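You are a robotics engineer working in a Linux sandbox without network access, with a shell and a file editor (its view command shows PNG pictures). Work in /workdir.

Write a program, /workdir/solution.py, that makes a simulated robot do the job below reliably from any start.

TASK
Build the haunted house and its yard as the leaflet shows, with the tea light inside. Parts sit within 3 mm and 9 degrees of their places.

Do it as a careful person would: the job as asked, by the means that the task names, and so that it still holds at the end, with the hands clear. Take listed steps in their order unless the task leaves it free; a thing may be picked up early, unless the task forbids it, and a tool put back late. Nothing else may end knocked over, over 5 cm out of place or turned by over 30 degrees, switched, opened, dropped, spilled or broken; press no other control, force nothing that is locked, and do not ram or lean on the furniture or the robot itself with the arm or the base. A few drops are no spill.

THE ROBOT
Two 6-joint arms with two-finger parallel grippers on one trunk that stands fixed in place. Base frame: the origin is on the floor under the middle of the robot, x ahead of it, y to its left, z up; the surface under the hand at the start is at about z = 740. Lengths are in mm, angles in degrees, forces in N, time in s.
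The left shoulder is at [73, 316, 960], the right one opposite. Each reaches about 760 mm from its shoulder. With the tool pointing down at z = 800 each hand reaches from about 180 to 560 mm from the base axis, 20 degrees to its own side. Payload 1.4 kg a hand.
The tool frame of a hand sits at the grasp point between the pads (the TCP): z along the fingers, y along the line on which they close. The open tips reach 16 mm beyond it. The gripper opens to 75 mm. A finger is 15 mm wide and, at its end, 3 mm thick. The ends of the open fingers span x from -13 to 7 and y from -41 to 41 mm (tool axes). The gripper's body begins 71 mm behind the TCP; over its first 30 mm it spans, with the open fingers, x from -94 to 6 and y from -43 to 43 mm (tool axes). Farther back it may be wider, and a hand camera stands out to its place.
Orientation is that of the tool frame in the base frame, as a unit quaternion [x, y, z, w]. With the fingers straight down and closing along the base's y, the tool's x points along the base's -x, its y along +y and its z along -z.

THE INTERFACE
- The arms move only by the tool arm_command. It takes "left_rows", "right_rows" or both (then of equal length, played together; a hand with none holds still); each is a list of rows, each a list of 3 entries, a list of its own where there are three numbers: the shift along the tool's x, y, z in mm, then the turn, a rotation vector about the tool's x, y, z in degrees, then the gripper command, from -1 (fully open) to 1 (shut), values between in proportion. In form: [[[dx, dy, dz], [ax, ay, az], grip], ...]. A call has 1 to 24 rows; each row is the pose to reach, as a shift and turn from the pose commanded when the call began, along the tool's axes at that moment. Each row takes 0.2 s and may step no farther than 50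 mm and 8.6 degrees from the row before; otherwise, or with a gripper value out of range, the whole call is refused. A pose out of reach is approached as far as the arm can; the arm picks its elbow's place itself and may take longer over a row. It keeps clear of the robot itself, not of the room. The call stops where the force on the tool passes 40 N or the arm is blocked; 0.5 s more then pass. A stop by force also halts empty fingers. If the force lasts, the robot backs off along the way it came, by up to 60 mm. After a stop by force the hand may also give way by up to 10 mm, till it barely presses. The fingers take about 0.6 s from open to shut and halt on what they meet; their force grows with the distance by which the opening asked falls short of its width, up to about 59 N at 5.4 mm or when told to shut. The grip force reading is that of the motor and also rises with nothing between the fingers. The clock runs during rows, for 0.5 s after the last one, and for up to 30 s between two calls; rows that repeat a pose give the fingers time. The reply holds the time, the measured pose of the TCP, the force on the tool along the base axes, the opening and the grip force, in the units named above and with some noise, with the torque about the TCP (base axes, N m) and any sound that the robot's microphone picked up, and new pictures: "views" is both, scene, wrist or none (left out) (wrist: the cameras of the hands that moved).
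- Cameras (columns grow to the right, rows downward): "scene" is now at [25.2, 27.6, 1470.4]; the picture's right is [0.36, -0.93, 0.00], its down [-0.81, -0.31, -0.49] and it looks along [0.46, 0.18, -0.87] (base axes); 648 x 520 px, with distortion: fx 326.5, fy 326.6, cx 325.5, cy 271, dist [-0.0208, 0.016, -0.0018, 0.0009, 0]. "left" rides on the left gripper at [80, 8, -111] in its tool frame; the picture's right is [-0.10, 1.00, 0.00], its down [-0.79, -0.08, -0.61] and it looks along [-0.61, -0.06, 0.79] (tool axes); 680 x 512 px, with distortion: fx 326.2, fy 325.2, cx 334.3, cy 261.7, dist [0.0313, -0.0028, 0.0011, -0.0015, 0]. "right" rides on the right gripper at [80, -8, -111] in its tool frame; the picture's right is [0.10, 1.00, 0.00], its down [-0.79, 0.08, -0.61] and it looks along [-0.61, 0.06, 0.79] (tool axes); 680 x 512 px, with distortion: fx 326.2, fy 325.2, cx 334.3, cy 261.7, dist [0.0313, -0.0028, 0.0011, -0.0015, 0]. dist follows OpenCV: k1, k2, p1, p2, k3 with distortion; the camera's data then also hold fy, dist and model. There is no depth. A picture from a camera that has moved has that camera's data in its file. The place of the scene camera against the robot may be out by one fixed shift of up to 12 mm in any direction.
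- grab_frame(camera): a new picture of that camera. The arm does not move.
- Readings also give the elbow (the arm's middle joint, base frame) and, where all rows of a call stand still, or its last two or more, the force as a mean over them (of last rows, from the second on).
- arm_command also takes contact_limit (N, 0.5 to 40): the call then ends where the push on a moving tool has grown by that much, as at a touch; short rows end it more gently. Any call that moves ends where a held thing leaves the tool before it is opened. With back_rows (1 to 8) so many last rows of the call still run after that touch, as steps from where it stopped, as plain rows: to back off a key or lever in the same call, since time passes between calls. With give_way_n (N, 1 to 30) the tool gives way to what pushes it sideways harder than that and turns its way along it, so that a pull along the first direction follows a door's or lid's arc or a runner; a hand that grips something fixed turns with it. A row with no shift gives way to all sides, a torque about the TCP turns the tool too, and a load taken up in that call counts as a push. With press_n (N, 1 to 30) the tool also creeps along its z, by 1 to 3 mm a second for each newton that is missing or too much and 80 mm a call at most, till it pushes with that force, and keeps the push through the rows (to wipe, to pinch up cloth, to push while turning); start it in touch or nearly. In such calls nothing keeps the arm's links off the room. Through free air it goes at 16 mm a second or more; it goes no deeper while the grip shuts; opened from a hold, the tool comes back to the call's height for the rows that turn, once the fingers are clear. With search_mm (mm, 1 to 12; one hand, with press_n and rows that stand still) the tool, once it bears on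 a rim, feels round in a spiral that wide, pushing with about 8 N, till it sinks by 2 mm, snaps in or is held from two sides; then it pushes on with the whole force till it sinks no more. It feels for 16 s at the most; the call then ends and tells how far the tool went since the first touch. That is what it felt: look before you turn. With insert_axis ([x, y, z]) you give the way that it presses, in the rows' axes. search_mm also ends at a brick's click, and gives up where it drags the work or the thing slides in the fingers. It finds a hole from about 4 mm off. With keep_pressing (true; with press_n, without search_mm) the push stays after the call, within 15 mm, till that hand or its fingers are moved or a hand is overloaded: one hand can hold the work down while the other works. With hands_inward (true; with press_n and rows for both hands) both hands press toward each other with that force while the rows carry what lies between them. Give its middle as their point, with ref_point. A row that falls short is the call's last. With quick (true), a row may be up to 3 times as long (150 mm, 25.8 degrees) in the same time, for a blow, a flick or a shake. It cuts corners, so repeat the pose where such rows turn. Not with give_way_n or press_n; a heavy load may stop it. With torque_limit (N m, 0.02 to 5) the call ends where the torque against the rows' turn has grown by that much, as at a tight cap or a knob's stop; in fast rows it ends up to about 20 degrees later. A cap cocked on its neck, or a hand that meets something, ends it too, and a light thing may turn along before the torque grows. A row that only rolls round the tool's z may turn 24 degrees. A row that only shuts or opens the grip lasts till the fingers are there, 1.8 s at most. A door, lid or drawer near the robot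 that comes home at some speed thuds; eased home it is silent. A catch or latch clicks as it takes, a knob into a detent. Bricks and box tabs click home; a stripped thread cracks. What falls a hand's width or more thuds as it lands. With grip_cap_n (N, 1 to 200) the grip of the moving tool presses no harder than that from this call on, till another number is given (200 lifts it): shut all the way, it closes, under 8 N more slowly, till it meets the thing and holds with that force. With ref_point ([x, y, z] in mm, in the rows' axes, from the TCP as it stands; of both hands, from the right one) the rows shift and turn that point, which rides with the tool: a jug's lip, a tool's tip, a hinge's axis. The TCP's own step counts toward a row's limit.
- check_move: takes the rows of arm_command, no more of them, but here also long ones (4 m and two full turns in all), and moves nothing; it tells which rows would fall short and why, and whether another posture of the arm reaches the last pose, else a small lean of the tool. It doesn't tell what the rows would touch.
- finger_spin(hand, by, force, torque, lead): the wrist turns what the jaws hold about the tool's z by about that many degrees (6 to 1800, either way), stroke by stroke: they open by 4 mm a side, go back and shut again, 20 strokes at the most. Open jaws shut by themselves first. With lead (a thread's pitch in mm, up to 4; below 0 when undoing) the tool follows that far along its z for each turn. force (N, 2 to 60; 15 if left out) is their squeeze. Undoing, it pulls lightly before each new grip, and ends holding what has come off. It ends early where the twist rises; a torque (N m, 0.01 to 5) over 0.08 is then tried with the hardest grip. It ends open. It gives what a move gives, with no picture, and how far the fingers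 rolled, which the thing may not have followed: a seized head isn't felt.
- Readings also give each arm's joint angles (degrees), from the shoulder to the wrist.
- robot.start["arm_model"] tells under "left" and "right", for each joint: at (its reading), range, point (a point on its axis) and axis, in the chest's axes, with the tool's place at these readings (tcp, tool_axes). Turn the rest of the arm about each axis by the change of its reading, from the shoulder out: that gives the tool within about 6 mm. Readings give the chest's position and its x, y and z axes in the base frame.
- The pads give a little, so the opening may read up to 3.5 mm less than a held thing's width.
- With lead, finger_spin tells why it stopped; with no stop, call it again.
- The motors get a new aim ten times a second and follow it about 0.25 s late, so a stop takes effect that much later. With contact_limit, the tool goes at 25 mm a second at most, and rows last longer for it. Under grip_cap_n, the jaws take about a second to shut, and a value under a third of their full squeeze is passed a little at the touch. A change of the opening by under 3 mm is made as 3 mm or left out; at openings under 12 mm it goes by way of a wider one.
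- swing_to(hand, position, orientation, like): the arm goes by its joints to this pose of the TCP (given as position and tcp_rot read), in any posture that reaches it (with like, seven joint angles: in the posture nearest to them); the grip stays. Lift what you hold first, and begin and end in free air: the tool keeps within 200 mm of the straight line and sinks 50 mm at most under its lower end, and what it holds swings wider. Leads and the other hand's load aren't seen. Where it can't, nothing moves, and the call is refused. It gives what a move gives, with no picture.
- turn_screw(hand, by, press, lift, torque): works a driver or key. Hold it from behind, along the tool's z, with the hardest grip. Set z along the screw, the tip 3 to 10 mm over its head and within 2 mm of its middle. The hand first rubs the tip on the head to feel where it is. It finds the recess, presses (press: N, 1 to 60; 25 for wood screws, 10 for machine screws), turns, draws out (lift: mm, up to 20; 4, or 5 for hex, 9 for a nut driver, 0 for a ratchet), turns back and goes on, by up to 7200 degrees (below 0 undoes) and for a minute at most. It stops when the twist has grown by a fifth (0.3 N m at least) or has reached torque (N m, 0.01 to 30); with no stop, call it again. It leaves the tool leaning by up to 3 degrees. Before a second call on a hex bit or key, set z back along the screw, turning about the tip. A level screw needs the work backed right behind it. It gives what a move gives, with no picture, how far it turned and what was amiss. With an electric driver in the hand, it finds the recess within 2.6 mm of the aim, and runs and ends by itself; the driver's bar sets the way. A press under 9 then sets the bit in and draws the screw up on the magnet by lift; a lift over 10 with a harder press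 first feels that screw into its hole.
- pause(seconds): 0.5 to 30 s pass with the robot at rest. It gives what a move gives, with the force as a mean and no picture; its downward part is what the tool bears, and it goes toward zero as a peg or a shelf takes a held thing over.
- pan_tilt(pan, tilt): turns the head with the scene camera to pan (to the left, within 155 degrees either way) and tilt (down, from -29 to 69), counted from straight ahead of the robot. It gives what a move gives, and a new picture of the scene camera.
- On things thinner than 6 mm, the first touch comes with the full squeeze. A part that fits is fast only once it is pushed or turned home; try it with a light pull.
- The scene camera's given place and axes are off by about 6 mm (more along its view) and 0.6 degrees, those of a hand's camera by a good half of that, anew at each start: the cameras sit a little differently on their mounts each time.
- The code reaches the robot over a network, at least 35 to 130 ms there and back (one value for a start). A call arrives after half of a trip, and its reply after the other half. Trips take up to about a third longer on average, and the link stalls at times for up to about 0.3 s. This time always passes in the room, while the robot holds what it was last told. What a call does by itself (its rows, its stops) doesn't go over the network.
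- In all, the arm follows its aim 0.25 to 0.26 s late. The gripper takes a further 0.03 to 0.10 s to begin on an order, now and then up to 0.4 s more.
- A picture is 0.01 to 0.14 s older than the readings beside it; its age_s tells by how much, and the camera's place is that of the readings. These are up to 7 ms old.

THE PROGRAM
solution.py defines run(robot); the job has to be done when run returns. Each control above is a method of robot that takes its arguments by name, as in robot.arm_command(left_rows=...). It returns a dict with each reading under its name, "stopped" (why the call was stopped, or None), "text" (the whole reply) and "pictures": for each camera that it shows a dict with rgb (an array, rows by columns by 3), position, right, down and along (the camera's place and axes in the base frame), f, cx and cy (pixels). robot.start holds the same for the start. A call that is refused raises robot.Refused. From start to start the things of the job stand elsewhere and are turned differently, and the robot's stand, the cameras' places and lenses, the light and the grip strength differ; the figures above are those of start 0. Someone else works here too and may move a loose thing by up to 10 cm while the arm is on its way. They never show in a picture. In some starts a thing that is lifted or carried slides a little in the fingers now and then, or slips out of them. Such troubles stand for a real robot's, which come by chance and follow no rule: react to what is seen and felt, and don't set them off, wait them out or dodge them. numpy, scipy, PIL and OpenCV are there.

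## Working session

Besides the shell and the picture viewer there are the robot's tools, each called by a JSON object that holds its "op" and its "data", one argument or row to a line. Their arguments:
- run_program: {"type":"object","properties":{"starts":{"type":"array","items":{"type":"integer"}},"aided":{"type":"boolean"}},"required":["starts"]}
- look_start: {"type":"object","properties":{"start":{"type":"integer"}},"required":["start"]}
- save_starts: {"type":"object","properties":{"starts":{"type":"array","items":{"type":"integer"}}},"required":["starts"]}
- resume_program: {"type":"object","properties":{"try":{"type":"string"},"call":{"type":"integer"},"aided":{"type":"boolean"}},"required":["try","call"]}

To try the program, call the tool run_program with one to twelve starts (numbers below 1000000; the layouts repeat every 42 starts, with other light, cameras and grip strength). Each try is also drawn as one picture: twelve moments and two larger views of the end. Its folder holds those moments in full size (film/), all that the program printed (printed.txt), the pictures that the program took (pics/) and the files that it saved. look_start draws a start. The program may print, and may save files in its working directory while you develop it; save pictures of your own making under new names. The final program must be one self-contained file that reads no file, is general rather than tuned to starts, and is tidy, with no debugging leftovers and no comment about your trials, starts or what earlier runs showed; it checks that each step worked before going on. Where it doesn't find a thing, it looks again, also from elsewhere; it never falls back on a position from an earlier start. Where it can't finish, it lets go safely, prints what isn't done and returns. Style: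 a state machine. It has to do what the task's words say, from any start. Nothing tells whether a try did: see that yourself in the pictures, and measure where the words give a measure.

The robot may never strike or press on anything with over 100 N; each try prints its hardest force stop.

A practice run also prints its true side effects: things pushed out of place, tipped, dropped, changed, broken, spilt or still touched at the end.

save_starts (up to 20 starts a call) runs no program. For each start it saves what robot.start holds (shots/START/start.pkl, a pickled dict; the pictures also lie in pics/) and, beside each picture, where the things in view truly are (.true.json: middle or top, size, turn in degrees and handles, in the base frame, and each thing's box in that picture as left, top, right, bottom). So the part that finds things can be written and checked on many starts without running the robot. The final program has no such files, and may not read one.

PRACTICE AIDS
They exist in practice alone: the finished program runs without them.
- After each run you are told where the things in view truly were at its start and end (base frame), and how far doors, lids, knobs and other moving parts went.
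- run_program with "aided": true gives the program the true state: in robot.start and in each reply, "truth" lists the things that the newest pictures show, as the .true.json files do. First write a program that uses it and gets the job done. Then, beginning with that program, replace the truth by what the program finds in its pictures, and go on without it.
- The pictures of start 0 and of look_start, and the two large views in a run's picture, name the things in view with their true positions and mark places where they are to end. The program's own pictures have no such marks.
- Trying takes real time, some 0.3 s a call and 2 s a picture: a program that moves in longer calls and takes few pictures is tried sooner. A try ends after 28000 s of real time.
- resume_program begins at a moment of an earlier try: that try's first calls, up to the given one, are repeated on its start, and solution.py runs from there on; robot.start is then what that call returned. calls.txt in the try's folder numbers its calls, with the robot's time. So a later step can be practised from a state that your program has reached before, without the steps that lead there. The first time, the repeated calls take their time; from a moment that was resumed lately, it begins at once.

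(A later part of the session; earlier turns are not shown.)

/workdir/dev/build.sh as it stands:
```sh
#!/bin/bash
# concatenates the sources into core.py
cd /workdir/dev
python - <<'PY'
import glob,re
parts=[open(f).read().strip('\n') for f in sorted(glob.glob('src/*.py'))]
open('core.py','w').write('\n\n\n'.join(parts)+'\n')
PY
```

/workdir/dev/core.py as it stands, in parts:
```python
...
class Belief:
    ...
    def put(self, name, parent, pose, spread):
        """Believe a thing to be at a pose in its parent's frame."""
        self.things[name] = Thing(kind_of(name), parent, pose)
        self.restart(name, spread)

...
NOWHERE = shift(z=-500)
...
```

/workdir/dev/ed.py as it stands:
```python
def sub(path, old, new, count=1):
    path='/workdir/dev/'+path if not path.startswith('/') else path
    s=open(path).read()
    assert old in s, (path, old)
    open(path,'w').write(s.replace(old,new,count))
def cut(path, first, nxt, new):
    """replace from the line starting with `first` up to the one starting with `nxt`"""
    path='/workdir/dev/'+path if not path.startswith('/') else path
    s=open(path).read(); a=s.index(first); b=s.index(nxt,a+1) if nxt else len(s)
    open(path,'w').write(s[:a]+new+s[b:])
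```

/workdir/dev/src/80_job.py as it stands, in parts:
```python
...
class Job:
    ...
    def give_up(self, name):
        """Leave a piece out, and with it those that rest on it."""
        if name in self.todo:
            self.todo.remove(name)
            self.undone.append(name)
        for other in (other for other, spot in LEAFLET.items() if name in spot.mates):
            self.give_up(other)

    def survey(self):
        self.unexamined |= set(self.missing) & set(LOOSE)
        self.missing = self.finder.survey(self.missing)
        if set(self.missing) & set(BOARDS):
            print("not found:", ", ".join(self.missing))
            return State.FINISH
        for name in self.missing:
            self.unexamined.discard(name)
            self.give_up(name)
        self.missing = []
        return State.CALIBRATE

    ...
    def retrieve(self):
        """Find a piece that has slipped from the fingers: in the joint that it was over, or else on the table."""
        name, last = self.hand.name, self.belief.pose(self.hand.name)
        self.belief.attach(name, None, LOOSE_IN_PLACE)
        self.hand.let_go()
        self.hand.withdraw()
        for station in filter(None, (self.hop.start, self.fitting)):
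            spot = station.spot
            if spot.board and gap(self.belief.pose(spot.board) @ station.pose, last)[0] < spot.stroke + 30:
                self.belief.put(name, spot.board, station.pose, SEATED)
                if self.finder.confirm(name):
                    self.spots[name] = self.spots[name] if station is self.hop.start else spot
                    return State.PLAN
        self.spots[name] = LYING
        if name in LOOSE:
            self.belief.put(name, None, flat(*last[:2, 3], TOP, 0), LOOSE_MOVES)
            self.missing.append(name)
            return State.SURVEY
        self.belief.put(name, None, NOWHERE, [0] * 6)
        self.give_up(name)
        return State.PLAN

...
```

```bash
cd /workdir/dev; cat src/65_finding.py; cat smoke.py; cat fake.py; cat harness.py
```

```text
# --------------------------------------------------------------------------
# Finding the things
# --------------------------------------------------------------------------

TABLE = np.array([(200, -560), (700, 600)])
NOWHERE = shift(z=-500)
IN_SLOT = [0.5, 0.2, 0.2, 0.5, 0.2, 0.2]
LOOSE_IN_PLACE = np.array([1.5, 1.5, 2.5, 3, 2.5, 2])
BOARD_MOVES, LOOSE_MOVES = [8, 8, 0, 0, 0, 4], [6, 6, 2, 3, 3, 7]


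@dataclass
class Search:
    """How a thing is sought in a picture from afar."""
    side: tuple  # the range of y where it is sought first
    yaws: range
    candidates: int
    spread: list
    alike: tuple = (np.eye(4),)  # poses in which it looks much the same


RACK_YAWS, ROOF_ALIKE = range(-114, -65, 6), (np.eye(4), flat(9, 0, 0, 180))
SEARCHES = {
    "base": Search((-200, 300), range(0, 360, 8), 2, [8, 8, 0.1, 0.05, 0.05, 4], tuple(turn(2, [0, 90, 180, 270]))),
    "left rack": Search((100, 560), RACK_YAWS, 3, [8, 8, 0.1, 0.05, 0.05, 4]),
    "right rack": Search((-480, 0), RACK_YAWS, 3, [8, 8, 0.1, 0.05, 0.05, 4]),
    "left roof board": Search((-480, 100), range(0, 180, 12), 4, [5, 5, 3, 4, 4, 7], ROOF_ALIKE),
    "right roof board": Search((-480, 100), range(0, 180, 12), 4, [5, 5, 3, 4, 4, 7], ROOF_ALIKE),
    "tea light": Search((-520, 100), range(1), 6, [4, 4, 5, 6, 6, 0]),
}


class Missing(Trouble):
    """A thing is not where it was."""

    def __init__(self, name):
        super().__init__(f"the {name} is not where it was")
        self.name = name


class Finder:
    def __init__(self, robot, belief, arms, eyes):
        self.robot, self.belief, self.arms, self.eyes = robot, belief, arms, eyes
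        for name in SEARCHES:
            belief.put(name, None, NOWHERE, [0] * 6)
        for name, spot in STOCK.items():
            belief.put(name, spot.board, spot.place, IN_SLOT)
        belief.keep_out = [(np.eye(4), np.array([(200, -900, 0), (1200, 900, 885.0)]))]
        self.behind, self.front = None, None

    def search(self, picture, name, widely):
        """Seek a thing in one picture: near where it last was, or else on its side of the table."""
        search, last = SEARCHES[name], self.belief.pose(name)
        area, yaws = np.c_[TABLE[:, 0], search.side], search.yaws
        if widely:
            area, yaws = TABLE, range(0, 360, yaws.step) if len(yaws) > 1 else yaws
        elif last[2, 3] > 0:
            area = last[:2, 3] + [[-130], [130]]
            yaws = heading(last) + np.arange(-42, 43, 6) if name in RACKS else yaws
        poses = self.eyes.likely_poses(picture, name, area, TOP - 4 * (name == "tea light"), yaws, search.candidates, 40)
        others = np.array([self.belief.pose(other)[:3, 3] for other in LOOSE if other != name])
        poses = [pose @ alike for pose in poses for alike in search.alike
                 if name in BOARDS or norm(others - pose[:3, 3]).min() > 45]
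        return self.eyes.choose(picture, name, poses, search.spread)

    def overviews(self):
        """Pictures of the whole table: from the head with the arms out of its way, then from elsewhere."""
        self.arms.park_both()
        yield self.eyes.take("scene")
        for pan in (0, -25, 25):
            yield Picture("scene", self.robot.pan_tilt(pan=pan, tilt=58)["pictures"]["scene"])
        for hand in SIDE:
            self.arms.park(hand, np.array([15, 0, 80, 80, 90, 0.0]))
            yield self.eyes.take(hand)
            self.arms.park(hand)

    def survey(self, names):
        """Find things from afar; gives those that were not found."""
        for attempt, picture in enumerate(self.overviews()):
            for name in (name for name in BOARDS if name not in names):
                self.eyes.find(picture, name, BOARD_MOVES)
            names = [name for name in names if not self.search(picture, name, attempt > 0)]
            if not names:
                break
        if not set(names) & set(BOARDS):
            self.fence_in()
        return names

    def fence_in(self):
        """Keep the arms high wherever other things may stand: behind the boards and beside the kit."""
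        corners = {name: footprint(name, self.belief.pose(name)) for name in SEARCHES if self.belief.pose(name)[2, 3] > 0}
        if self.behind is None:
            x = np.mean([self.belief.pose(rack)[0, 3] for rack in RACKS])
            self.front = min(corners[rack][:, 0].min() for rack in RACKS)
            foot = max(x + 185, corners["base"][:, 0].max() + 35)
            self.behind = [(self.belief.pose("left rack"), np.array([(-200, 170, -50), (170, 500, 115.0)])),
                           (shift(foot, 0, TABLE_Z) @ turn(1, 25), np.array([(0, -1200, 0), (600, 1200, 330.0)]))]
        across = np.concatenate(list(corners.values()))[:, 1]
        self.belief.keep_out = self.behind + [(np.eye(4), np.array([(200, low, 0), (1200, high, 860.0)])) for low, high in (
            (across.max() + 120, 1200), (-1200, across.min() - 120))]

    def view(self, hand, views):
        """Take a picture from the first of some tool poses that the hand can get to."""
        for tool in views[:5]:
            try:
                self.arms.go(hand, tool)
                return self.eyes.take(hand)
            except NoRoute:
                continue
        return None

    def boards_in(self, picture, without=None):
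        return {name: self.eyes.find(picture, name, BOARD_MOVES, without=without) for name in BOARDS}

    def calibrate(self, hand, wanted=4):
        """Learn an arm's errors from pictures of its fingers and of the base in unlike postures."""
        used, good = [self.belief.arms[hand].joints], 0
        for _ in range(wanted + 3):
            tools, _, postures = self.eyes.viewpoints(hand, self.belief.pose("base")[:3, 3], (250, 340), elevations=(42, 90))
            unlike = np.min([norm((postures - q) * (0.5, 1, 1, 1, 1, 0.5)) for q in used], 0)
            tools = tools[np.argsort(abs(unlike - 60) + norm(postures - used[-1]) / 8)[:100]]
            picture = self.view(hand, tools[Room(self.belief).clearance(hand, tools, alone=True, rough=True) > 27])
            if picture is None:
                continue
            used.append(self.belief.arms[hand].joints)
            if good < 2:
                self.eyes.fingers(picture)
            good += bool(self.boards_in(picture)["base"])
            if good == wanted:
                return
        raise Missing("base")

    def strayed(self, names):
        """Those of some loose things that the head's camera should see where they were, and does not."""
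        picture, before = self.eyes.take("scene"), self.belief.P.copy()
        for name in names:
            self.belief.loosen(name, [2, 2, 1, 0, 0, 2])
        fits = {name: self.eyes.thing(picture, name) for name in names}
        self.belief.P = before
        return {name for name, fit in fits.items() if fit is not None and fit.share < 0.45}

    def close_views(self, name, count, distances=(170, 250), elevations=(45, 90)):
        """Pictures of a thing from nearby, by the nearer hand first."""
        middle = apply(self.belief.pose(name), SKINS[kind_of(name)]).mean(0)
        for hand in sorted(SIDE, key=lambda hand: -SIDE[hand] * middle[1]):
            for _ in range(count):
                picture = self.view(hand, self.eyes.best_views(hand, middle, [name], distances, elevations, alone=True))
                if picture is not None:
                    yield picture

    def examine(self, name):
        """A close look at a loose thing, which may lie either way round, and aslant on a board's edge."""
        search, last = SEARCHES[name], self.belief.pose(name)
        level = [flat(*last[:2, 3], TOP + 0.5, heading(last)) @ alike for alike in search.alike]
        aslant = [pose @ shift(z=10) @ turn(2, way) @ turn(0, 20) @ turn(2, -way) @ shift(z=-10)
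                  for pose in level for way in range(0, 360, 60)]
        lower = [shift(z=-BOARD) @ pose for pose in level]
        for picture in self.close_views(name, 2):
            self.boards_in(picture)
            spread = np.multiply(search.spread, (1, 1, 1.5, 1.2, 1.2, 1))
            fit = (self.eyes.choose(picture, name, level, spread, 0.75)
                   or self.eyes.choose(picture, name, level + lower + aslant, spread, 0.6))
            if fit:
                pose = self.belief.pose(name)
                support = min((TABLE_Z, TOP), key=lambda z: abs(z - pose[2, 3]))
                if tilt_of(pose) < 6 and abs(pose[2, 3] - support) < 5:
                    self.belief.put(name, None, flat(*pose[:2, 3], support, heading(pose)), np.multiply(spread, 0.3))
                    self.eyes.find(picture, name)
                return
        raise Missing(name)

    def offset(self, picture, name):
        """How far a piece is seen from the place it was put in, as distance and angle; None if the picture cannot tell."""
        belief = self.belief
        if not self.eyes.find(picture, belief.things[name].parent, BOARD_MOVES, without=name):
            return None
        before = belief.x.copy(), belief.P.copy()
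        belief.loosen(name, LOOSE_IN_PLACE * (1, 1, 1, 1, 1, name != "tea light"))
        fit = self.eyes.find(picture, name)
        middle = shift(*SKINS[kind_of(name)].mean(0))
        offset, doubt = gap(belief.things[name].nominal @ middle, belief.local(name) @ middle), belief.spread(name)[2]
        belief.x, belief.P = before
        if fit:
            return offset if doubt < 1.4 else None
        return None if fit is None or fit.share > 0.35 else (math.inf, math.inf)

    def sits(self, picture, name):
        """Whether a piece is seen in the place it was put in; None if the picture cannot tell."""
        offset = self.offset(picture, name)
        return offset and bool(offset[0] < 2.9 and offset[1] < 6)

    def confirm(self, name, cameras=()):
        """Whether a piece sits where it was put; None if no picture can tell.

        It is looked at from where the hands are and, if need be, from elsewhere.
        """
        against = 0
        for picture in itertools.chain(map(self.eyes.take, cameras), self.close_views(name, 2, (170, 300), (20, 70))):
            sits = self.sits(picture, name)
            if sits:
                self.eyes.find(picture, name)
                return True
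            against += sits is not None
            if against > 2:
                break
        return False if against else None

    def displaced(self, names):
        """Those of the pieces on the base that are seen to be out of their places."""
        verdicts = {name: set() for name in names}
        for picture in self.close_views("base", 1, (230, 320), (30, 60)):
            for name in (name for name in names if True not in verdicts[name]):
                verdicts[name].add(self.sits(picture, name))
        return [name for name in names if verdicts[name] - {None} == {False} and self.confirm(name) is False]
"""smoke.py K : runs /workdir/solution.py on the offline stand-in"""
import sys,os,shutil
k=int(sys.argv[1]); d=f'/tmp/smoke/start{k}'; shutil.rmtree(d,ignore_errors=True); os.makedirs(d)
sys.path[:0]=['/workdir/dev','/workdir']
import fake
os.chdir(d)
import solution, harness
R=fake.Fake(k)
class Proxy:
    def __getattr__(s,a): return harness.STATE[0] if a=='state' else getattr(harness.JOB[0],a)
R.job=Proxy()
solution.run(R)
print('t',round(R.t),'calls',R.calls,R.hits,R.events[:5])
"""offline stand-in for the robot: kinematics only, eyes answer from the truth"""
import os; os.environ['OMP_NUM_THREADS']='1'; os.environ['OPENBLAS_NUM_THREADS']='1'
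from load import *
cv2.setNumThreads(1)
class Refused(Exception): pass
class Fake:
    Refused=Refused
    def __init__(s,k,seed=0):
        s.start=pickle.load(open(f'/workdir/shots/{k}/start.pkl','rb')); s.rng=np.random.default_rng(k+100*seed)
        W=s.W=Belief(); W.read(s.start); W.x=np.sqrt(np.diag(W.P))*np.clip(s.rng.normal(size=len(W.x)),-2,2)
        for h in SIDE: W.x[W.blocks[h,'wobble']]=0
        F,rel=pickle.load(open(f'/workdir/dev/lay/{k}.pkl','rb'))
        if k in (23,40): rel=pickle.load(open('/workdir/dev/lay/0.pkl','rb'))[1]
        for n in BOARDS: W.put(n,None,F[n],[0]*6)
        for n,sp in STOCK.items(): W.put(n,sp.board,sp.place,[0]*6)
        for n in LOOSE:
            T=F['right rack']@rel[n]; W.put(n,None,flat(*T[:2,3],752,heading(T)),[0]*6)
        s.cmd={h:W.arms[h].reading for h in SIDE}; s.t=0; s.calls=0; s.pics=0; s.held={h:None for h in SIDE}; s.job=None; s.hits={}; s.events=[]
    def reply(s):
        r={'stopped':None,'t':s.t}
        for h,a in s.W.arms.items():
            r|={h+'_position':a.reading[:3,3],h+'_tcp_rot':Rotation.from_matrix(a.reading[:3,:3]).as_quat(),h+'_joint angles':np.insert(a.joints,2,0),h+'_grip_width':a.opening,h+'_contact_force':[0,0,0]}
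        return r
    def place(s,h,T):
        q=backward(h,T)
        if slack(q)<-1.5: return False
        s.W.arms[h].reading,s.W.arms[h].joints=T,q; return True
    def arm_command(s,left_rows=None,right_rows=None,**o):
        h,rows=('left',left_rows) if left_rows else ('right',right_rows); W=s.W; c0=s.cmd[h]; a=W.arms[h]; last=c0; extra={}
        assert 1<=len(rows)<=24
        state=s.job.state.name; tools=[]
        for d,w,g in rows:
            T=c0@twist([*d,*w]); dd,aa=gap(last,T); assert dd<=50 and aa<=8.6 and -1<=g<=1,(dd,aa,g); last=T; s.cmd[h]=T
            qc=backward(h,T); q=np.clip(a.joints,qc-STICTION,qc+STICTION)
            if slack(qc)<-1.5 or not s.place(h,forward(h,q)): extra={'reach':'short'}; s.cmd[h]=a.reading; break
            n=s.held[h]; f=s.job.fitting
            if n and state=='FIT':
                seat=W.pose(f.spot.board)@f.pose; e=untwist(inv(seat)@W.pose(n))
                if e[2]<f.spot.stroke-.5:
                    e[2]=max(e[2],f.spot.stroke-1.5 if abs(e[3])>6 else 0); e[:2]=0
                    s.place(h,forward(h,W.posture(h,seat@twist(e)@inv(W.local(n))))) or s.events.append('clamp')
            want=(1-g)*37.5
            if g==1 and not n and a.opening>1:
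                H=s.job.hand; e=untwist(inv(W.pose(h))@W.pose(H.name)@H.grasp.pose)
                if H.name=='tea light': e[3:]=0
                if norm(e[:3])<9 and norm(e[3:])<9:
                    n=s.held[h]=H.name; a.opening=H.grasp.width-.8
                    if state=='ARRANGE' and n!='base': n=s.held[h]=W.things[n].parent
                    W.attach(n,h,[0]*6)
                else: s.events.append(f'missed {H.name} {e}')
            if n and g<1:
                s.held[h]=None; T=W.pose(n)
                if n in BOARDS: W.put(n,None,flat(*T[:2,3],752,heading(T)),[0]*6)
                elif f is not None and state in('FIT','RELEASE'):
                    if n=='tea light': W.put(n,f.spot.board,f.pose,[0]*6)
                    else:
                        e=gap(W.pose(f.spot.board)@f.pose,T)
                        if e[0]>4 or e[1]>5: s.events.append(f'released off {n} {e}')
                        W.put(n,f.spot.board,f.pose,[0]*6)
                else: s.events.append(f'let go {n}'); W.attach(n,None,[0]*6)
            if not s.held[h]: a.opening=want
            tools.append(W.pose(h))
        if tools and s.held[h] not in BOARDS:
            R=Room(W); tools=np.array(tools); fine=s.job.arms.fine
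            if fine and s.held[h]: R.loads[h]=[]
            if s.held[h] and state=='ARRANGE': R.loads[h]=[]
            skip=[s.held[h]] if s.held[h] else []
            c=R.clearance(h,tools,skip=skip).min()
            if c<(-0.5 if fine else 1.5):
                pts=apply(tools,R.skin(h,a.opening)).reshape(-1,3); d={n:R.distances(pts,[m for m in R.poses if m!=n]).min() for n in R.poses if n not in skip+R.loads[h]}
                d['arm']=R.from_other_arm(h,tools).min(); who=min(d,key=d.get)
                k=f'{state} {s.job.current()} {h[0]} {"fine" if fine else "travel"} {who if d[who]<c+1 else "?"}'; s.hits[k]=round(min(float(c),s.hits.get(k,9)),1)
        s.t+=0.2*len(rows)+0.6; s.calls+=1
        return s.reply()|extra
    def grab_frame(s,camera): s.t+=.15; s.calls+=1; s.pics+=1; return {'pictures':{camera:s.start['pictures'][camera]}}
    def pan_tilt(s,pan,tilt): s.t+=1.5; return s.grab_frame('scene')
_thing=Eyes.thing; _travel=Arms.travel
def thing(self,picture,name,*a,**k):
    self.flabel=name
    try: return _thing(self,picture,name,*a,**k)
    finally: self.flabel=None
def true_in_camera(W,picture,name,T):
    best=None
    if name is None: return inv(W.mount(picture.camera))
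    cands=[inv(W.camera(picture))@W.pose(n) for n in (ROOFS if name in ROOFS else [name])]
    best=min(cands,key=lambda C:gap(C,T)[0])
    if name=='tea light':
        best=best@turn(2,heading(inv(best)@T))
    return best
def match(self,picture,edges,relation,least_share,floor=None):
    T,H,prior=self.belief.predict(relation); R=getattr(self.robot,'_r',self.robot); R.t+=0.15
    if len(edges)<12 or edges.in_picture(picture,T)[2].sum()<8: return None
    d=untwist(inv(T)@true_in_camera(R.W,picture,getattr(self,'flabel',None),T))
    _,nn,w=edges.in_picture(picture,T); J=np.einsum('ni,nia->na',nn,pixel_jacobian(picture,edges,T)); info=(J.T*w*0.7/(0.35+w.sum()/300))@J
    if floor is not None: info=info@inv(np.eye(6)+np.diag(np.square(floor))@info)
    cov=inv(info+inv(prior)); est=cov@info@d; su=est@inv(prior)@est; px=np.sqrt(((J@(d-est))**2).mean())
    ok=su<60 and px<1.5
    return Fit(T@twist(est),cov,0.9 if ok else 0.3,w.sum(),su,ok,(relation,H,prior))
def likely(self,picture,name,area,level,yaws,count,apart):
    R=getattr(self.robot,'_r',self.robot); W=R.W; R.t+=1
    P=[self.belief.camera(picture)@inv(W.camera(picture))@W.pose(n) for n in (ROOFS if name in ROOFS else [name])]
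    return [flat(*T[:2,3],level,heading(T)) for T in P]
def travel(self,*a,**k):
    self.fine=False
    try: return _travel(self,*a,**k)
    finally: self.fine=True
Eyes.thing,Eyes.match,Eyes.likely_poses,Arms.travel=thing,match,likely,travel
def simulate(k,seed=0,verbose=False):
    R=Fake(k,seed); J=R.job=Job(R); state=State.SURVEY; t0=time.process_time(); notes=[]; cpu=Counter()
    while state is not State.END:
        J.state=state; t=time.process_time(); new=J.step(state); cpu[state.name]+=time.process_time()-t
        if state is State.PICK and new is State.CARRY and J.hop.end.spot is not LEAFLET[J.hop.end.name]: notes.append('stop:'+J.hop.end.name)
        if state is State.PICK and new is State.CARRY and J.hop.cost>9: notes.append(f'{J.hop.end.name}:{J.hop.cost:.0f}')
        if verbose and state.name in ('PLAN','ARRANGE','SURVEY','FINISH'): print(f'{R.t:6.0f} {time.process_time()-t0:5.0f} {state.name} {J.current()}',(J.hop.start.hand,round(float(J.hop.cost),1),int(J.hop.index)) if state is State.PLAN and J.hop else '',flush=True)
        state=new
    F=pickle.load(open(f'lay/{k}.pkl','rb'))[0]
    moved={n:untwist(inv(F[n])@R.W.pose(n))[[0,1,5]].round().astype(int).tolist() for n in BOARDS if gap(F[n],R.W.pose(n))[0]>3}
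    print(f'== {k}: t {R.t:.0f} cpu {time.process_time()-t0:.0f} calls {R.calls} pics {R.pics} moved {moved} {notes} hits {R.hits} {dict(Counter(R.events))}',{a:round(b) for a,b in cpu.items() if b>3} if verbose else '',flush=True)
    return R,J
if __name__=='__main__':
    for a in sys.argv[1:]:
        if a!='-v': simulate(int(a),verbose='-v' in sys.argv)
"""development only: counts calls, logs fits and steps, saves checkpoints"""
import os; os.environ['OMP_NUM_THREADS']='1'; os.environ['OPENBLAS_NUM_THREADS']='1'
from load import *
import traceback, functools, resource
cv2.setNumThreads(1)
LOG=[None]; NOW=[0.0,0]
def log(*a):
    if LOG[0] is None: LOG[0]=open('log.txt','a',buffering=1)
    print(f'{NOW[0]:6.1f} #{NOW[1]}',*a,file=LOG[0])
core.print=lambda *a:(log('PRINT',*a),print(f'{NOW[0]:.0f}',*a))
def r1(v): return '['+' '.join(f'{x:.1f}' for x in v)+']'
class Counted:
    def __init__(s,robot,n=0): s._r=robot; s.n=n; s.start=robot.start; s.Refused=robot.Refused; s.last=robot.start; s.log=[]; s.seen={}; s.note(robot.start)
    def note(s,r):
        for x in r.get('truth') or []:
            key=(x['name'],*x['centre'],x.get('yaw'),x.get('tilt'))
            if key not in s.seen and NOW[0]>=0: s.seen[key]=1; log('      TRUTH',x['name'],x['centre'],'yaw',x.get('yaw'),'tilt',x.get('tilt'))
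    def __getattr__(s,k):
        f=getattr(s._r,k)
        def g(*a,**kw):
            r=f(*a,**kw); s.n+=1; s.last=r; NOW[:]=r.get('t',NOW[0]),s.n; s.note(r)
            s.log.append((s.n,k,kw,{a:b for a,b in r.items() if a not in('pictures','text')}))
            for key in r:
                if 'sound' in key and r[key]: log('      SOUND',r[key])
            return r
        return g
def save(obj,name):
    class P(pickle.Pickler):
        def persistent_id(s,o): return 'robot' if isinstance(o,Counted) else None
    P(open(name,'wb')).dump(obj)
def restore(name,robot):
    class U(pickle.Unpickler):
        def persistent_load(s,p): return robot
    return U(open(name,'rb')).load()
def wrap(cls,name):
    def deco(g):
        f=getattr(cls,name); setattr(cls,name,lambda self,*a,**k:g(f,self,*a,**k))
    return deco
@wrap(Eyes,'take')
def _(f,self,camera):
    p=f(self,camera); p.n=self.robot.n; p.state=(self.belief.x.copy(),); return p
@wrap(Eyes,'thing')
def _(f,self,picture,name,*a,**k):
    self.label=name
    try: return f(self,picture,name,*a,**k)
    finally: self.label='fingers'
@wrap(Eyes,'match')
def _(f,self,picture,edges,relation,*a,**k):
    T0=relation(self.belief.x); fit=f(self,picture,edges,relation,*a,**k); label=getattr(self,'label','fingers')
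    if fit is not None:
        fit.info=(picture,edges,label,untwist(inv(T0)@fit.pose))
        log(f'        ({picture.camera[0]} {label}: sh {fit.share:.2f} am {fit.amount:.0f} su {fit.surprise:.0f} d {r1(fit.info[3])})')
    return fit
@wrap(Eyes,'accept')
def _(f,self,fit):
    if fit is not None:
        picture,edges,label,d=fit.info; n=getattr(picture,'n',NOW[1])
        log(f'      {picture.camera[0]} {label}: {"ok" if fit else "NO"} sh {fit.share:.2f} am {fit.amount:.0f} su {fit.surprise:.0f} d {r1(d)}')
        picture.marks=getattr(picture,'marks',[])+[(picture.project(apply(fit.pose,edges.points)).astype(np.float32),bool(fit),label)]
        pickle.dump((picture.camera,picture.marks),open(f'fit_{n:04d}.pkl','wb'))
    return f(self,fit)
@wrap(Arms,'play')
def _(f,self,hand,aims,**k):
    try: return f(self,hand,aims,**k)
    finally:
        a=self.belief.arms[hand]; F=JOB[0].fitting; who=sys._getframe(2).f_code.co_name+'<'+sys._getframe(3).f_code.co_name
        extra=''
        if STATE[0] is State.FIT and F.side==hand and F.hand.holds():
            extra='state '+r1(F.state())
            if F.manner: extra+=' edge '+r1(F.leading(F.state()))
        log(f'    {hand[0]} {who} rows {len(aims)} lag {r1(self.aims[hand][:3,3]-a.reading[:3,3])} w {a.opening:.1f} F {r1(self.robot.last.get(hand+'_contact_force',[0]))} {extra}')
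@wrap(Fitting,'glance')
def _(f,self):
    s=f(self); who=sys._getframe(2).f_code.co_name
    log(f'  GLANCE {who} {self.name} aim {r1(self.aim)} read {r1(self.leading(self.state()))} seen {r1(self.leading(s))} state {r1(s)}'); return s
@wrap(Fitting,'insert')
def _(f,self):
    t=NOW[0]; r=f(self); log(f'  INSERT {self.name} {self.side} {self.spot.joint} manner {self.manner} {"OK" if r else "FAIL"} {NOW[0]-t:.0f}s'); return r
@wrap(Hand,'draw_out')
def _(f,self,*a):
    r=f(self,*a); log(f'    drawn {self.name} {r}'); return r
@wrap(Finder,'strayed')
def _(f,self,names):
    o=f(self,names); log('    strayed',sorted(o),'of',sorted(names)); return o
@wrap(Finder,'offset')
def _(f,self,picture,name):
    o=f(self,picture,name); log('    offset',name,None if o is None else r1(o)); return o
JOB=[None]; STATE=[None]
def drive(robot,prepare=None,limit=1e9,resume=None):
    R=Counted(robot); state=State.SURVEY
    if resume: J,state,R.n=restore(resume,R); J.belief.read(robot.start)
    else: J=Job(R)
    JOB[0]=J
    if prepare: state=prepare(J) or state
    try:
        while state is not State.END:
            if state in (State.PLAN,State.ARRANGE,State.CARRY,State.INSPECT): save((J,state,R.n),f'ck_{R.n:04d}.pkl')
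            if NOW[0]>limit and state in (State.PLAN,State.RECOVER,State.ARRANGE): state=State.FINISH
            STATE[0]=state; log(state.name,J.current(),f'cpu {time.process_time():.0f}'); new=J.step(state)
            if state in (State.PLAN,State.ARRANGE) and new is State.PICK:
                h=J.hop; log('  hop',h.start.name,h.start.hand,f'grasp {h.index} cost {h.cost:.1f}','to place' if h.end.spot is LEAFLET[h.start.name] else f'to stop {h.end.spot.board} {r1(h.end.spot.place[:2,3])}')
            if state in (State.SURVEY,State.EXAMINE,State.ARRANGE) and J.planner.lying():
                for n in SEARCHES: T=J.belief.pose(n); log('  at',n,r1(T[:3,3]),f'yaw {heading(T):.1f} tilt {tilt_of(T):.1f}')
            state=new
        J.report()
    except Exception:
        log(traceback.format_exc()); print(traceback.format_exc()[-600:])
    pickle.dump(R.log,open('calls.pkl','wb'))
    log('end rss',resource.getrusage(resource.RUSAGE_SELF).ru_maxrss//1024,'cpu',time.process_time())
```

```bash
cd /workdir/dev; cat src/60_planning.py
```

```text
# --------------------------------------------------------------------------
# Planning: which hand takes a piece, how, and whether it is set down on the way
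# --------------------------------------------------------------------------

BACK_OFF, HOVER = 32.0, 13.0  # from a grasp along the fingers; over a joint
TAKING_GAP, LEAVING_GAP = 17.0, 9.5  # how much wider than the piece the jaws open
STOP_COST, SLIDE_COST, MARGINAL, NO_WAY = 5.0, 4.0, 25.0, 75.0
RACK_SHIFTS = [(x, y) for x in (-39, -22, 22, 39) for y in (-15, 0, 15)] + [(-32, 28), (-32, -28)]  # it stays near its place
LATER = 0.93  # what a step's cost counts for, against the step before it
OUTLIERS = block((-94, 6), (-46, 46), (-66,)) + block((95,), (-22, 22), (-105,)) + block((-80, -8), (-36, 36), (-170,))
LAY_BYS = [Spot(board, flat(x, y, 0, yaw), "flat", 0) for board, x, y, yaw in (
    ("base", 55, -62, 90), ("base", 0, -62, 90), ("base", -55, -62, 90), ("base", 72, -50, 0), ("base", 72, 45, 0),
    ("right rack", -70, -70, 0), ("right rack", 0, -70, 0), ("right rack", 70, -70, 0))]


class NoWay(Trouble):
    """A piece cannot be moved as the boards now lie."""


def strain(margin, least, ample):
    """Cost of a small margin: nothing if it is ample, infinite below the least."""
    return np.where(margin < least, np.inf, 4 * np.clip((ample - margin) / (ample - least), 0, 1)**2)


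def jaw_gap(grasp, taking):
    return min(grasp.width + (TAKING_GAP if taking else LEAVING_GAP), FULL_OPENING)


class Station:
    """One hand with one piece at one pose: what each grasp costs there.

    Each grasp may be used in a few manners: when taking, with the plate leaning by its play in the slot;
    when leaving, hooked in from either side.
    """

    def __init__(self, room, name, hand, spot, pose, taking):
        self.room, self.name, self.hand, self.spot, self.pose, self.taking = room, name, hand, spot, pose, taking
        self.grasps, self.board = GRASPS[kind_of(name)], room.poses.get(spot.board, np.eye(4))
        if taking:
            self.manners = (0.0, 2.5, -2.5) if spot.joint == "slot" else (0.0,)
        else:
            self.manners = (0,) if spot.joint in ("lap", "flat") else (1, -1)
        self.tightness = np.full((len(self.grasps), len(self.manners)), np.nan)

    @cached_property
    def tools(self):
        """Tool poses in the room, by grasp, manner and moment."""
        grips, mouth, tools = np.array([grasp.pose for grasp in self.grasps]), shift(z=self.spot.stroke), []
        for manner in self.manners:
            seat = self.board @ self.pose @ turn(0, manner * self.taking)
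            moments = [seat @ grips, seat @ grips @ shift(z=-BACK_OFF), seat @ mouth @ shift(z=HOVER) @ grips]
            if manner and not self.taking:
                edge, draw, lean = hooking(self.spot.joint, manner)
                moments += [seat @ mouth @ leaning(edge, lean, offset) @ grips
                            for offset in ((0, 0, -2), (0, -3 * draw, HOVER))]
            tools.append(np.stack(moments, 1))
        return np.stack(tools, 1)

    def reach_after(self, move):
        """Cost of the reach, by grasp and manner, if the board were moved so."""
        postures = self.room.belief.postures(self.hand, move @ self.tools)
        least = slack(postures).min(2)
        from_trunk = box_distance(apply(forward(self.hand, np.nan_to_num(postures)), OUTLIERS), ROBOT_BOXES[0]).min((2, 3))
        return (strain(least, 0.3 if self.taking else 1.3, 9.0) + MARGINAL * (least < 2) + strain(from_trunk, 9, 26)
                + np.abs(self.manners) * self.taking * 0.6)

    @cached_property
    def reach(self):
        return self.reach_after(np.eye(4))

    def costs(self, move=None):
        """Cost of each grasp in its best manner; too low for those not yet measured."""
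        reach = self.reach if move is None else self.reach_after(move)
        return (reach + np.where(np.isnan(self.tightness), 0, self.tightness)).min(1)

    def measure(self, index):
        """Work out how much room a grasp leaves round the hand and the arm."""
        if np.isnan(self.tightness[index, 0]):
            tools = self.tools[index]
            least = self.room.emptied().clearance(self.hand, tools.reshape(-1, 4, 4), jaw_gap(self.grasps[index], self.taking),
                                                  [self.name], alone=True).reshape(len(tools), -1).min(1)
            self.tightness[index] = strain(least, 0.4, 1.5) if self.spot.joint == "recess" else strain(least, 2.0, 9.0)

    def manner(self, index, failed=()):
        self.measure(index)
        return self.manners[(self.reach[index] + self.tightness[index] + 6 * np.isin(self.manners, failed)).argmin()]


@dataclass
class Hop:
    """A piece is taken at one station and left at another."""
    cost: float
    index: int  # of the grasp
    start: Station
    end: Station


def best_hop(pairs, bar=NO_WAY, tried=()):
    """The cheapest hop between pairs of stations, each pair with an extra cost; rather not a grasp already tried."""
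    def totals(start, end, extra):
        habit = [grasp.cost + 2.0 * tried.count((start.hand, i)) for i, grasp in enumerate(start.grasps)]
        return start.costs() + end.costs() + extra + habit

    pairs = [pair for pair in pairs if pair[0].hand == pair[1].hand and np.isfinite(pair[0].costs()).any()]
    table = np.array([totals(*pair) for pair in pairs] or [[np.inf]])
    while table.min() < bar:
        row, index = np.unravel_index(table.argmin(), table.shape)
        start, end, extra = pairs[row]
        end.measure(index)
        if np.isfinite(end.costs()[index]):
            start.measure(index)
        cost = totals(start, end, extra)[index]
        if cost <= table[row, index]:
            return Hop(cost, index, start, end)
        table[row, index] = cost
    return None


class Ways:
    """The ways to take a piece to its place: directly, or by setting it down once where it can be held anew."""

    def __init__(self, room, spots, name):
        self.room, self.spots, self.name, source = room, spots, name, spots[name]
        source = replace(source, place=inv(room.poses.get(source.board, np.eye(4))) @ room.poses[name])
        self.source = self.stations(source, source.place, True)
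        self.goal = [station for pose in poses_at(LEAFLET[name], name) for station in self.stations(LEAFLET[name], pose, False)]

    def stations(self, spot, pose, taking):
        return [Station(self.room, self.name, hand, spot, pose, taking) for hand in SIDE]

    def to_goal(self, starts):
        """A plate keeps the face that it showed in its rack to the front, if that comes cheap."""
        return [(start, end, 0.5 * (end.pose[:3, 0] @ end.spot.place[:3, 0] < 0)) for start in starts for end in self.goal]

    def stops(self):
        """Free spots where the piece can be set down for a while, those that both hands reach well first."""
        room, name = self.room, self.name
        taken = [spot for other, spot in self.spots.items() if other != name]
        spots = LAY_BYS if name in LOOSE else [
            spot for owner, spot in [*LEAFLET.items(), *STOCK.items()]
            if spot.joint == "slot" and spot is not LEAFLET[name] and spot not in taken and half_foot(owner) >= half_foot(name)
            and (spot.board == "base" or owner == name or name not in TOP_HEAVY)]
        for spot in sorted(spots, key=lambda spot: norm((room.poses[spot.board] @ spot.place)[:2, 3] - (330, 0))):
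            for pose in poses_at(spot, name):
                skin = apply(room.poses[spot.board] @ pose, SKINS[kind_of(name)]) + (0, 0, 4)
                if room.distances(skin, [name, spot.board]).min() > 3:
                    yield spot, pose

    def by_stop(self, tried=(), bar=NO_WAY, onward=True):
        best = None
        for spot, pose in self.stops():
            first = best_hop(itertools.product(self.source, self.stations(spot, pose, False), [STOP_COST]), bar, tried)
            rest = first and onward and best_hop(self.to_goal(self.stations(spot, pose, True)), bar - first.cost)
            if rest or first and not onward:
                best = replace(first, cost=first.cost + (rest.cost if rest else 0))
                bar = best.cost - 1
                if bar < STOP_COST + 2.5:
                    break
        return best

    def best(self, tried=()):
        """The first hop of the best way, with the cost of the whole way; None if there is none."""
        direct = best_hop(self.to_goal(self.source), tried=tried)
        if direct and direct.cost < STOP_COST + 3 or not (self.served(self.source) and self.served(self.goal)):
            return direct
        return self.by_stop(tried, direct.cost - 1 if direct else NO_WAY) or direct

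    @staticmethod
    def served(stations, bar=NO_WAY):
        """Whether any grasp will do at one end of the way."""
        return best_hop(((station, station, 0) for station in stations), 2 * bar) is not None

    def estimate(self, moves):
        """A quick and hopeful guess of the cost, if some boards were moved."""
        def by_hand(stations):
            costs = [station.costs(moves.get(station.spot.board)) for station in stations]
            return np.reshape(costs, (-1, len(SIDE), len(costs[0]))).min(0)

        habit = np.array([grasp.cost for grasp in self.source[0].grasps])
        source, goal = by_hand(self.source) + habit, by_hand(self.goal)
        return min((source + goal).min(), STOP_COST + 2 + min(source.min(), NO_WAY) + min((goal + habit).min(), NO_WAY))


def footprint(name, pose):
    box = SHAPES[kind_of(name)][0].box
    return apply(pose, block(box[:, 0], box[:, 1], (0,)))[[0, 2, 3, 1], :2]


def apart(a, b):
    """The widest gap between two convex outlines along one of their sides' normals; negative if they overlap."""
    normals = unit(np.vstack([np.roll(outline, 1, 0) - outline for outline in (a, b)])) @ [[0, 1], [-1, 0]]
    a, b = a @ normals.T, b @ normals.T
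    return np.maximum(a.min(0) - b.max(0), b.min(0) - a.max(0)).max()


@dataclass
class Slide:
    """A board is drawn over the table to a new pose."""
    cost: float
    board: str
    goal: np.ndarray


class Planner:
    def __init__(self, belief, spots):
        self.belief, self.spots, self.slid, self.homes = belief, spots, Counter(), {}

    def lying(self):
        """The loose things that are neither built in nor in a hand."""
        return [name for name in LOOSE if self.belief.things[name].parent is None and self.belief.pose(name)[2, 3] > 0]

    def next_hop(self, name, tried, aside=False):
        ways = Ways(Room(self.belief), self.spots, name)
        hop = ways.by_stop(tried, onward=False) if aside else ways.best(tried)
        if hop is None:
            raise NoWay(f"no way to move the {name}")
        return hop

    def end_for(self, hop, misfits):
        """Where a held piece goes, and in which manner.

        As planned if that is still free, in reach and has not failed twice; else to its place or to a stop.
        """
        ways, hand = Ways(Room(self.belief), self.spots, hop.end.name), hop.end.hand
        stops = (station for spot, pose in ways.stops() for station in ways.stations(spot, pose, False))
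        blocked = self.in_the_way(ways.name) and LEAFLET[ways.name]
        for end in itertools.chain(ways.stations(hop.end.spot, hop.end.pose, False), ways.goal, stops):
            failed = [manner for spot, manner in misfits if spot is end.spot]
            if end.hand == hand and len(failed) < 2 and end.spot is not blocked:
                end.measure(hop.index)
                if np.isfinite(end.costs()[hop.index]):
                    return end, end.manner(hop.index, failed)
        return hop.end, hop.end.manner(hop.index)

    def in_the_way(self, name):
        """A loose thing that lies where this piece is to go, or None."""
        room = Room(self.belief)
        skin = apply(room.poses["base"] @ LEAFLET[name].place, SKINS[kind_of(name)])
        for other in (other for other in self.lying() if other != name):
            if room.distances(skin + (0, 0, 15), [thing for thing in room.poses if thing != other]).min() < 8:
                return other
        return None

    def all_ways(self, room, todo):
        """The ways for the pieces still to do, each in the room as it will be at its turn."""
        spots, ways = self.spots, []
        for name in todo:
            ways.append(Ways(room, spots, name))
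            room, spots = room.with_poses({name: room.poses["base"] @ LEAFLET[name].place}), spots | {name: LEAFLET[name]}
        return ways

    def passing(self, board, goal):
        """A board's outlines on its way to a pose."""
        return [footprint(board, pose) for pose in ramp(self.belief.pose(board), goal, 3)]

    def swept(self, slide):
        """The loose things that a sliding board would meet. Those laid on it, or level on a rack, ride along."""
        riders = [name for name in Room(self.belief).lying_on(slide.board) if self.spots[name].board == slide.board
                  or slide.board in RACKS and tilt_of(self.belief.pose(name)) < 6]
        return [name for name in self.lying() if name not in riders and min(
            apart(outline, footprint(name, self.belief.pose(name))) for outline in self.passing(slide.board, slide.goal)) < 6]

    def slides(self, board, origin, shifts, turns, front):
        """The slides on which a board neither meets another nor leaves the table; a rack keeps the base's way free."""
        here, slides = self.belief.pose(board), []
        others = [footprint(name, self.belief.pose(name)) for name in BOARDS if name != board]
        if board in RACKS and not self.slid["base"]:
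            others += [footprint("base", shift(x) @ self.belief.pose("base")) for x in (-90, -180)]
        least = [min(6.0, apart(footprint(board, here), other)) - 0.1 for other in others]
        for (x, y), yaw in itertools.product(shifts, turns):
            goal = flat(origin[0, 3] + x, origin[1, 3] + y, TOP, heading(origin) + yaw)
            slide = Slide(SLIDE_COST * (1 + 3 * self.slid[board]), board, goal)
            if goal[0, 3] > front + 50 and all(apart(outline, other) > room for outline in self.passing(board, goal)
                                               for other, room in zip(others, least)):
                overhang, (distance, angle) = max(0.0, front + 110 - goal[0, 3]), gap(here, goal)
                slide.cost += STOP_COST * len(self.swept(slide)) + distance / 60 + angle / 20 + overhang / 15
                slides.append(slide)
        return slides

    def handle(self, slide):
        """The best way to hold a board all along a slide: by itself or by a plate that stands in it."""
        room, best = Room(self.belief), None
        rooms = room, room.moved(slide.board, slide.goal)
        handles = [name for name in self.belief.children(slide.board) if self.spots[name].joint == "slot" and name not in TOP_HEAVY]
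        if slide.board == "base" and self.spots["tea light"] is not LEAFLET["tea light"]:
            handles = ["base"]
        for name in handles:
            spot = Spot(slide.board, inv(room.poses[slide.board]) @ room.poses[name], "flat", 0)
            pairs = [(*(Station(each, name, hand, spot, spot.place, True) for each in rooms), norm(spot.place[:2, 3]) / 60)
                     for hand in SIDE]
            best = best_hop(pairs, best.cost if best else NO_WAY) or best
        return best

    def best_slide(self, slides, ways, costs, todo):
        """The slide that makes the rest of the job cheapest, its next steps above all; None if the board is best left."""
        weights = LATER ** np.arange(len(todo))
        room, best, bar, hardest = Room(self.belief), None, weights @ costs, np.argsort(-weights * costs)
        guesses = [slide.cost + sum(weights[i] * ways[i].estimate({slide.board: slide.goal @ inv(room.poses[slide.board])})
                                    for i in hardest[:7]) for slide in slides]
        judged = []
        for slide in (slides[i] for i in np.argsort(guesses)):
            if len(judged) == (3 if bar < NO_WAY / 2 else 8):
                break
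            if any(gap(slide.goal, goal)[0] + 1.5 * gap(slide.goal, goal)[1] < 38 for goal in judged):
                continue
            if self.handle(slide):
                judged.append(slide.goal)
                total, after = slide.cost, self.all_ways(room.moved(slide.board, slide.goal), todo)
                for i in hardest:
                    total += weights[i] * self.cost(after[i]) if total < bar else 0
                if total < bar:
                    best, bar = slide, total
        return best

    def cost(self, ways):
        hop = ways.best()
        return hop.cost if hop else NO_WAY * (3 - ways.served(ways.source) - ways.served(ways.goal))

    def rack_slide(self, todo, front):
        """A slide that brings a piece from the edge of the arms' reach well into it, or None."""
        room = Room(self.belief)
        ways = self.all_ways(room, todo)
        for rack in (rack for rack in RACKS if self.slid[rack] < 3):
            on_rack = self.belief.children(rack) + room.lying_on(rack)
            if any(way.name in on_rack and not way.served(way.source, MARGINAL) for way in ways):
                slides = self.slides(rack, self.homes.setdefault(rack, room.poses[rack]), RACK_SHIFTS, range(-14, 15, 7), front)
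                slide = self.best_slide(slides, ways, [self.cost(way) for way in ways], todo)
                if slide:
                    return slide
        return None

    def base_slide(self, todo, front):
        """A slide of the base that is worth while, or None."""
        ways = self.all_ways(Room(self.belief), todo)
        costs = [self.cost(way) for way in ways]
        if self.slid["base"] > 3 or max(costs) < 12 + 10 * self.slid["base"]:
            return None
        shifts = itertools.product(range(60, -220, -30), range(-60, 61, 20))
        return self.best_slide(self.slides("base", self.belief.pose("base"), shifts, range(-20, 21, 10), front), ways, costs, todo)
```

```bash
cd /workdir/dev; python3 - <<'E'
from ed import *
sub('src/80_job.py','''            self.unexamined.discard(name)
            self.give_up(name)
        self.missing = []''','''            self.belief.put(name, None, NOWHERE, [0] * 6)
            self.give_up(name)
        self.missing = []''')
E
./build.sh; (timeout 550 python3 smoke.py 3 > /tmp/s3.txt 2>&1 &  timeout 550 python3 smoke.py 14 > /tmp/s14.txt 2>&1; wait); tail -n 12 /tmp/s3.txt /tmp/s14.txt
```

```text
==> /tmp/s3.txt <==
137 examine: the left roof board is not where it was
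179 examine: the right roof board is not where it was
935 The haunted house and its yard are built.
t 935 calls 583 {'ARRANGE tea light l fine left wall': -1.9, 'FIT tea light l fine base': -1.5, 'RELEASE tea light l fine base': -5.5, 'RELEASE left roof board r fine base': -2.0, 'RELEASE left fence r fine base': -0.6} []

==> /tmp/s14.txt <==
108 examine: the left roof board is not where it was
150 examine: the right roof board is not where it was
186 examine: the tea light is not where it was
923 The haunted house and its yard are built.
t 923 calls 553 {'ARRANGE tea light l fine right wall': -2.0, 'RELEASE tea light r fine base': -5.9, 'ARRANGE tea light l fine base': -5.8, 'FIT tea light r fine base': -1.1, 'RELEASE left roof board l fine left roof board': -1.6, 'PICK left gravestone r fine ghost': -0.6} ['released off left roof board (np.float64(4.164281593142376), np.float64(2.7526324336534005))']
```

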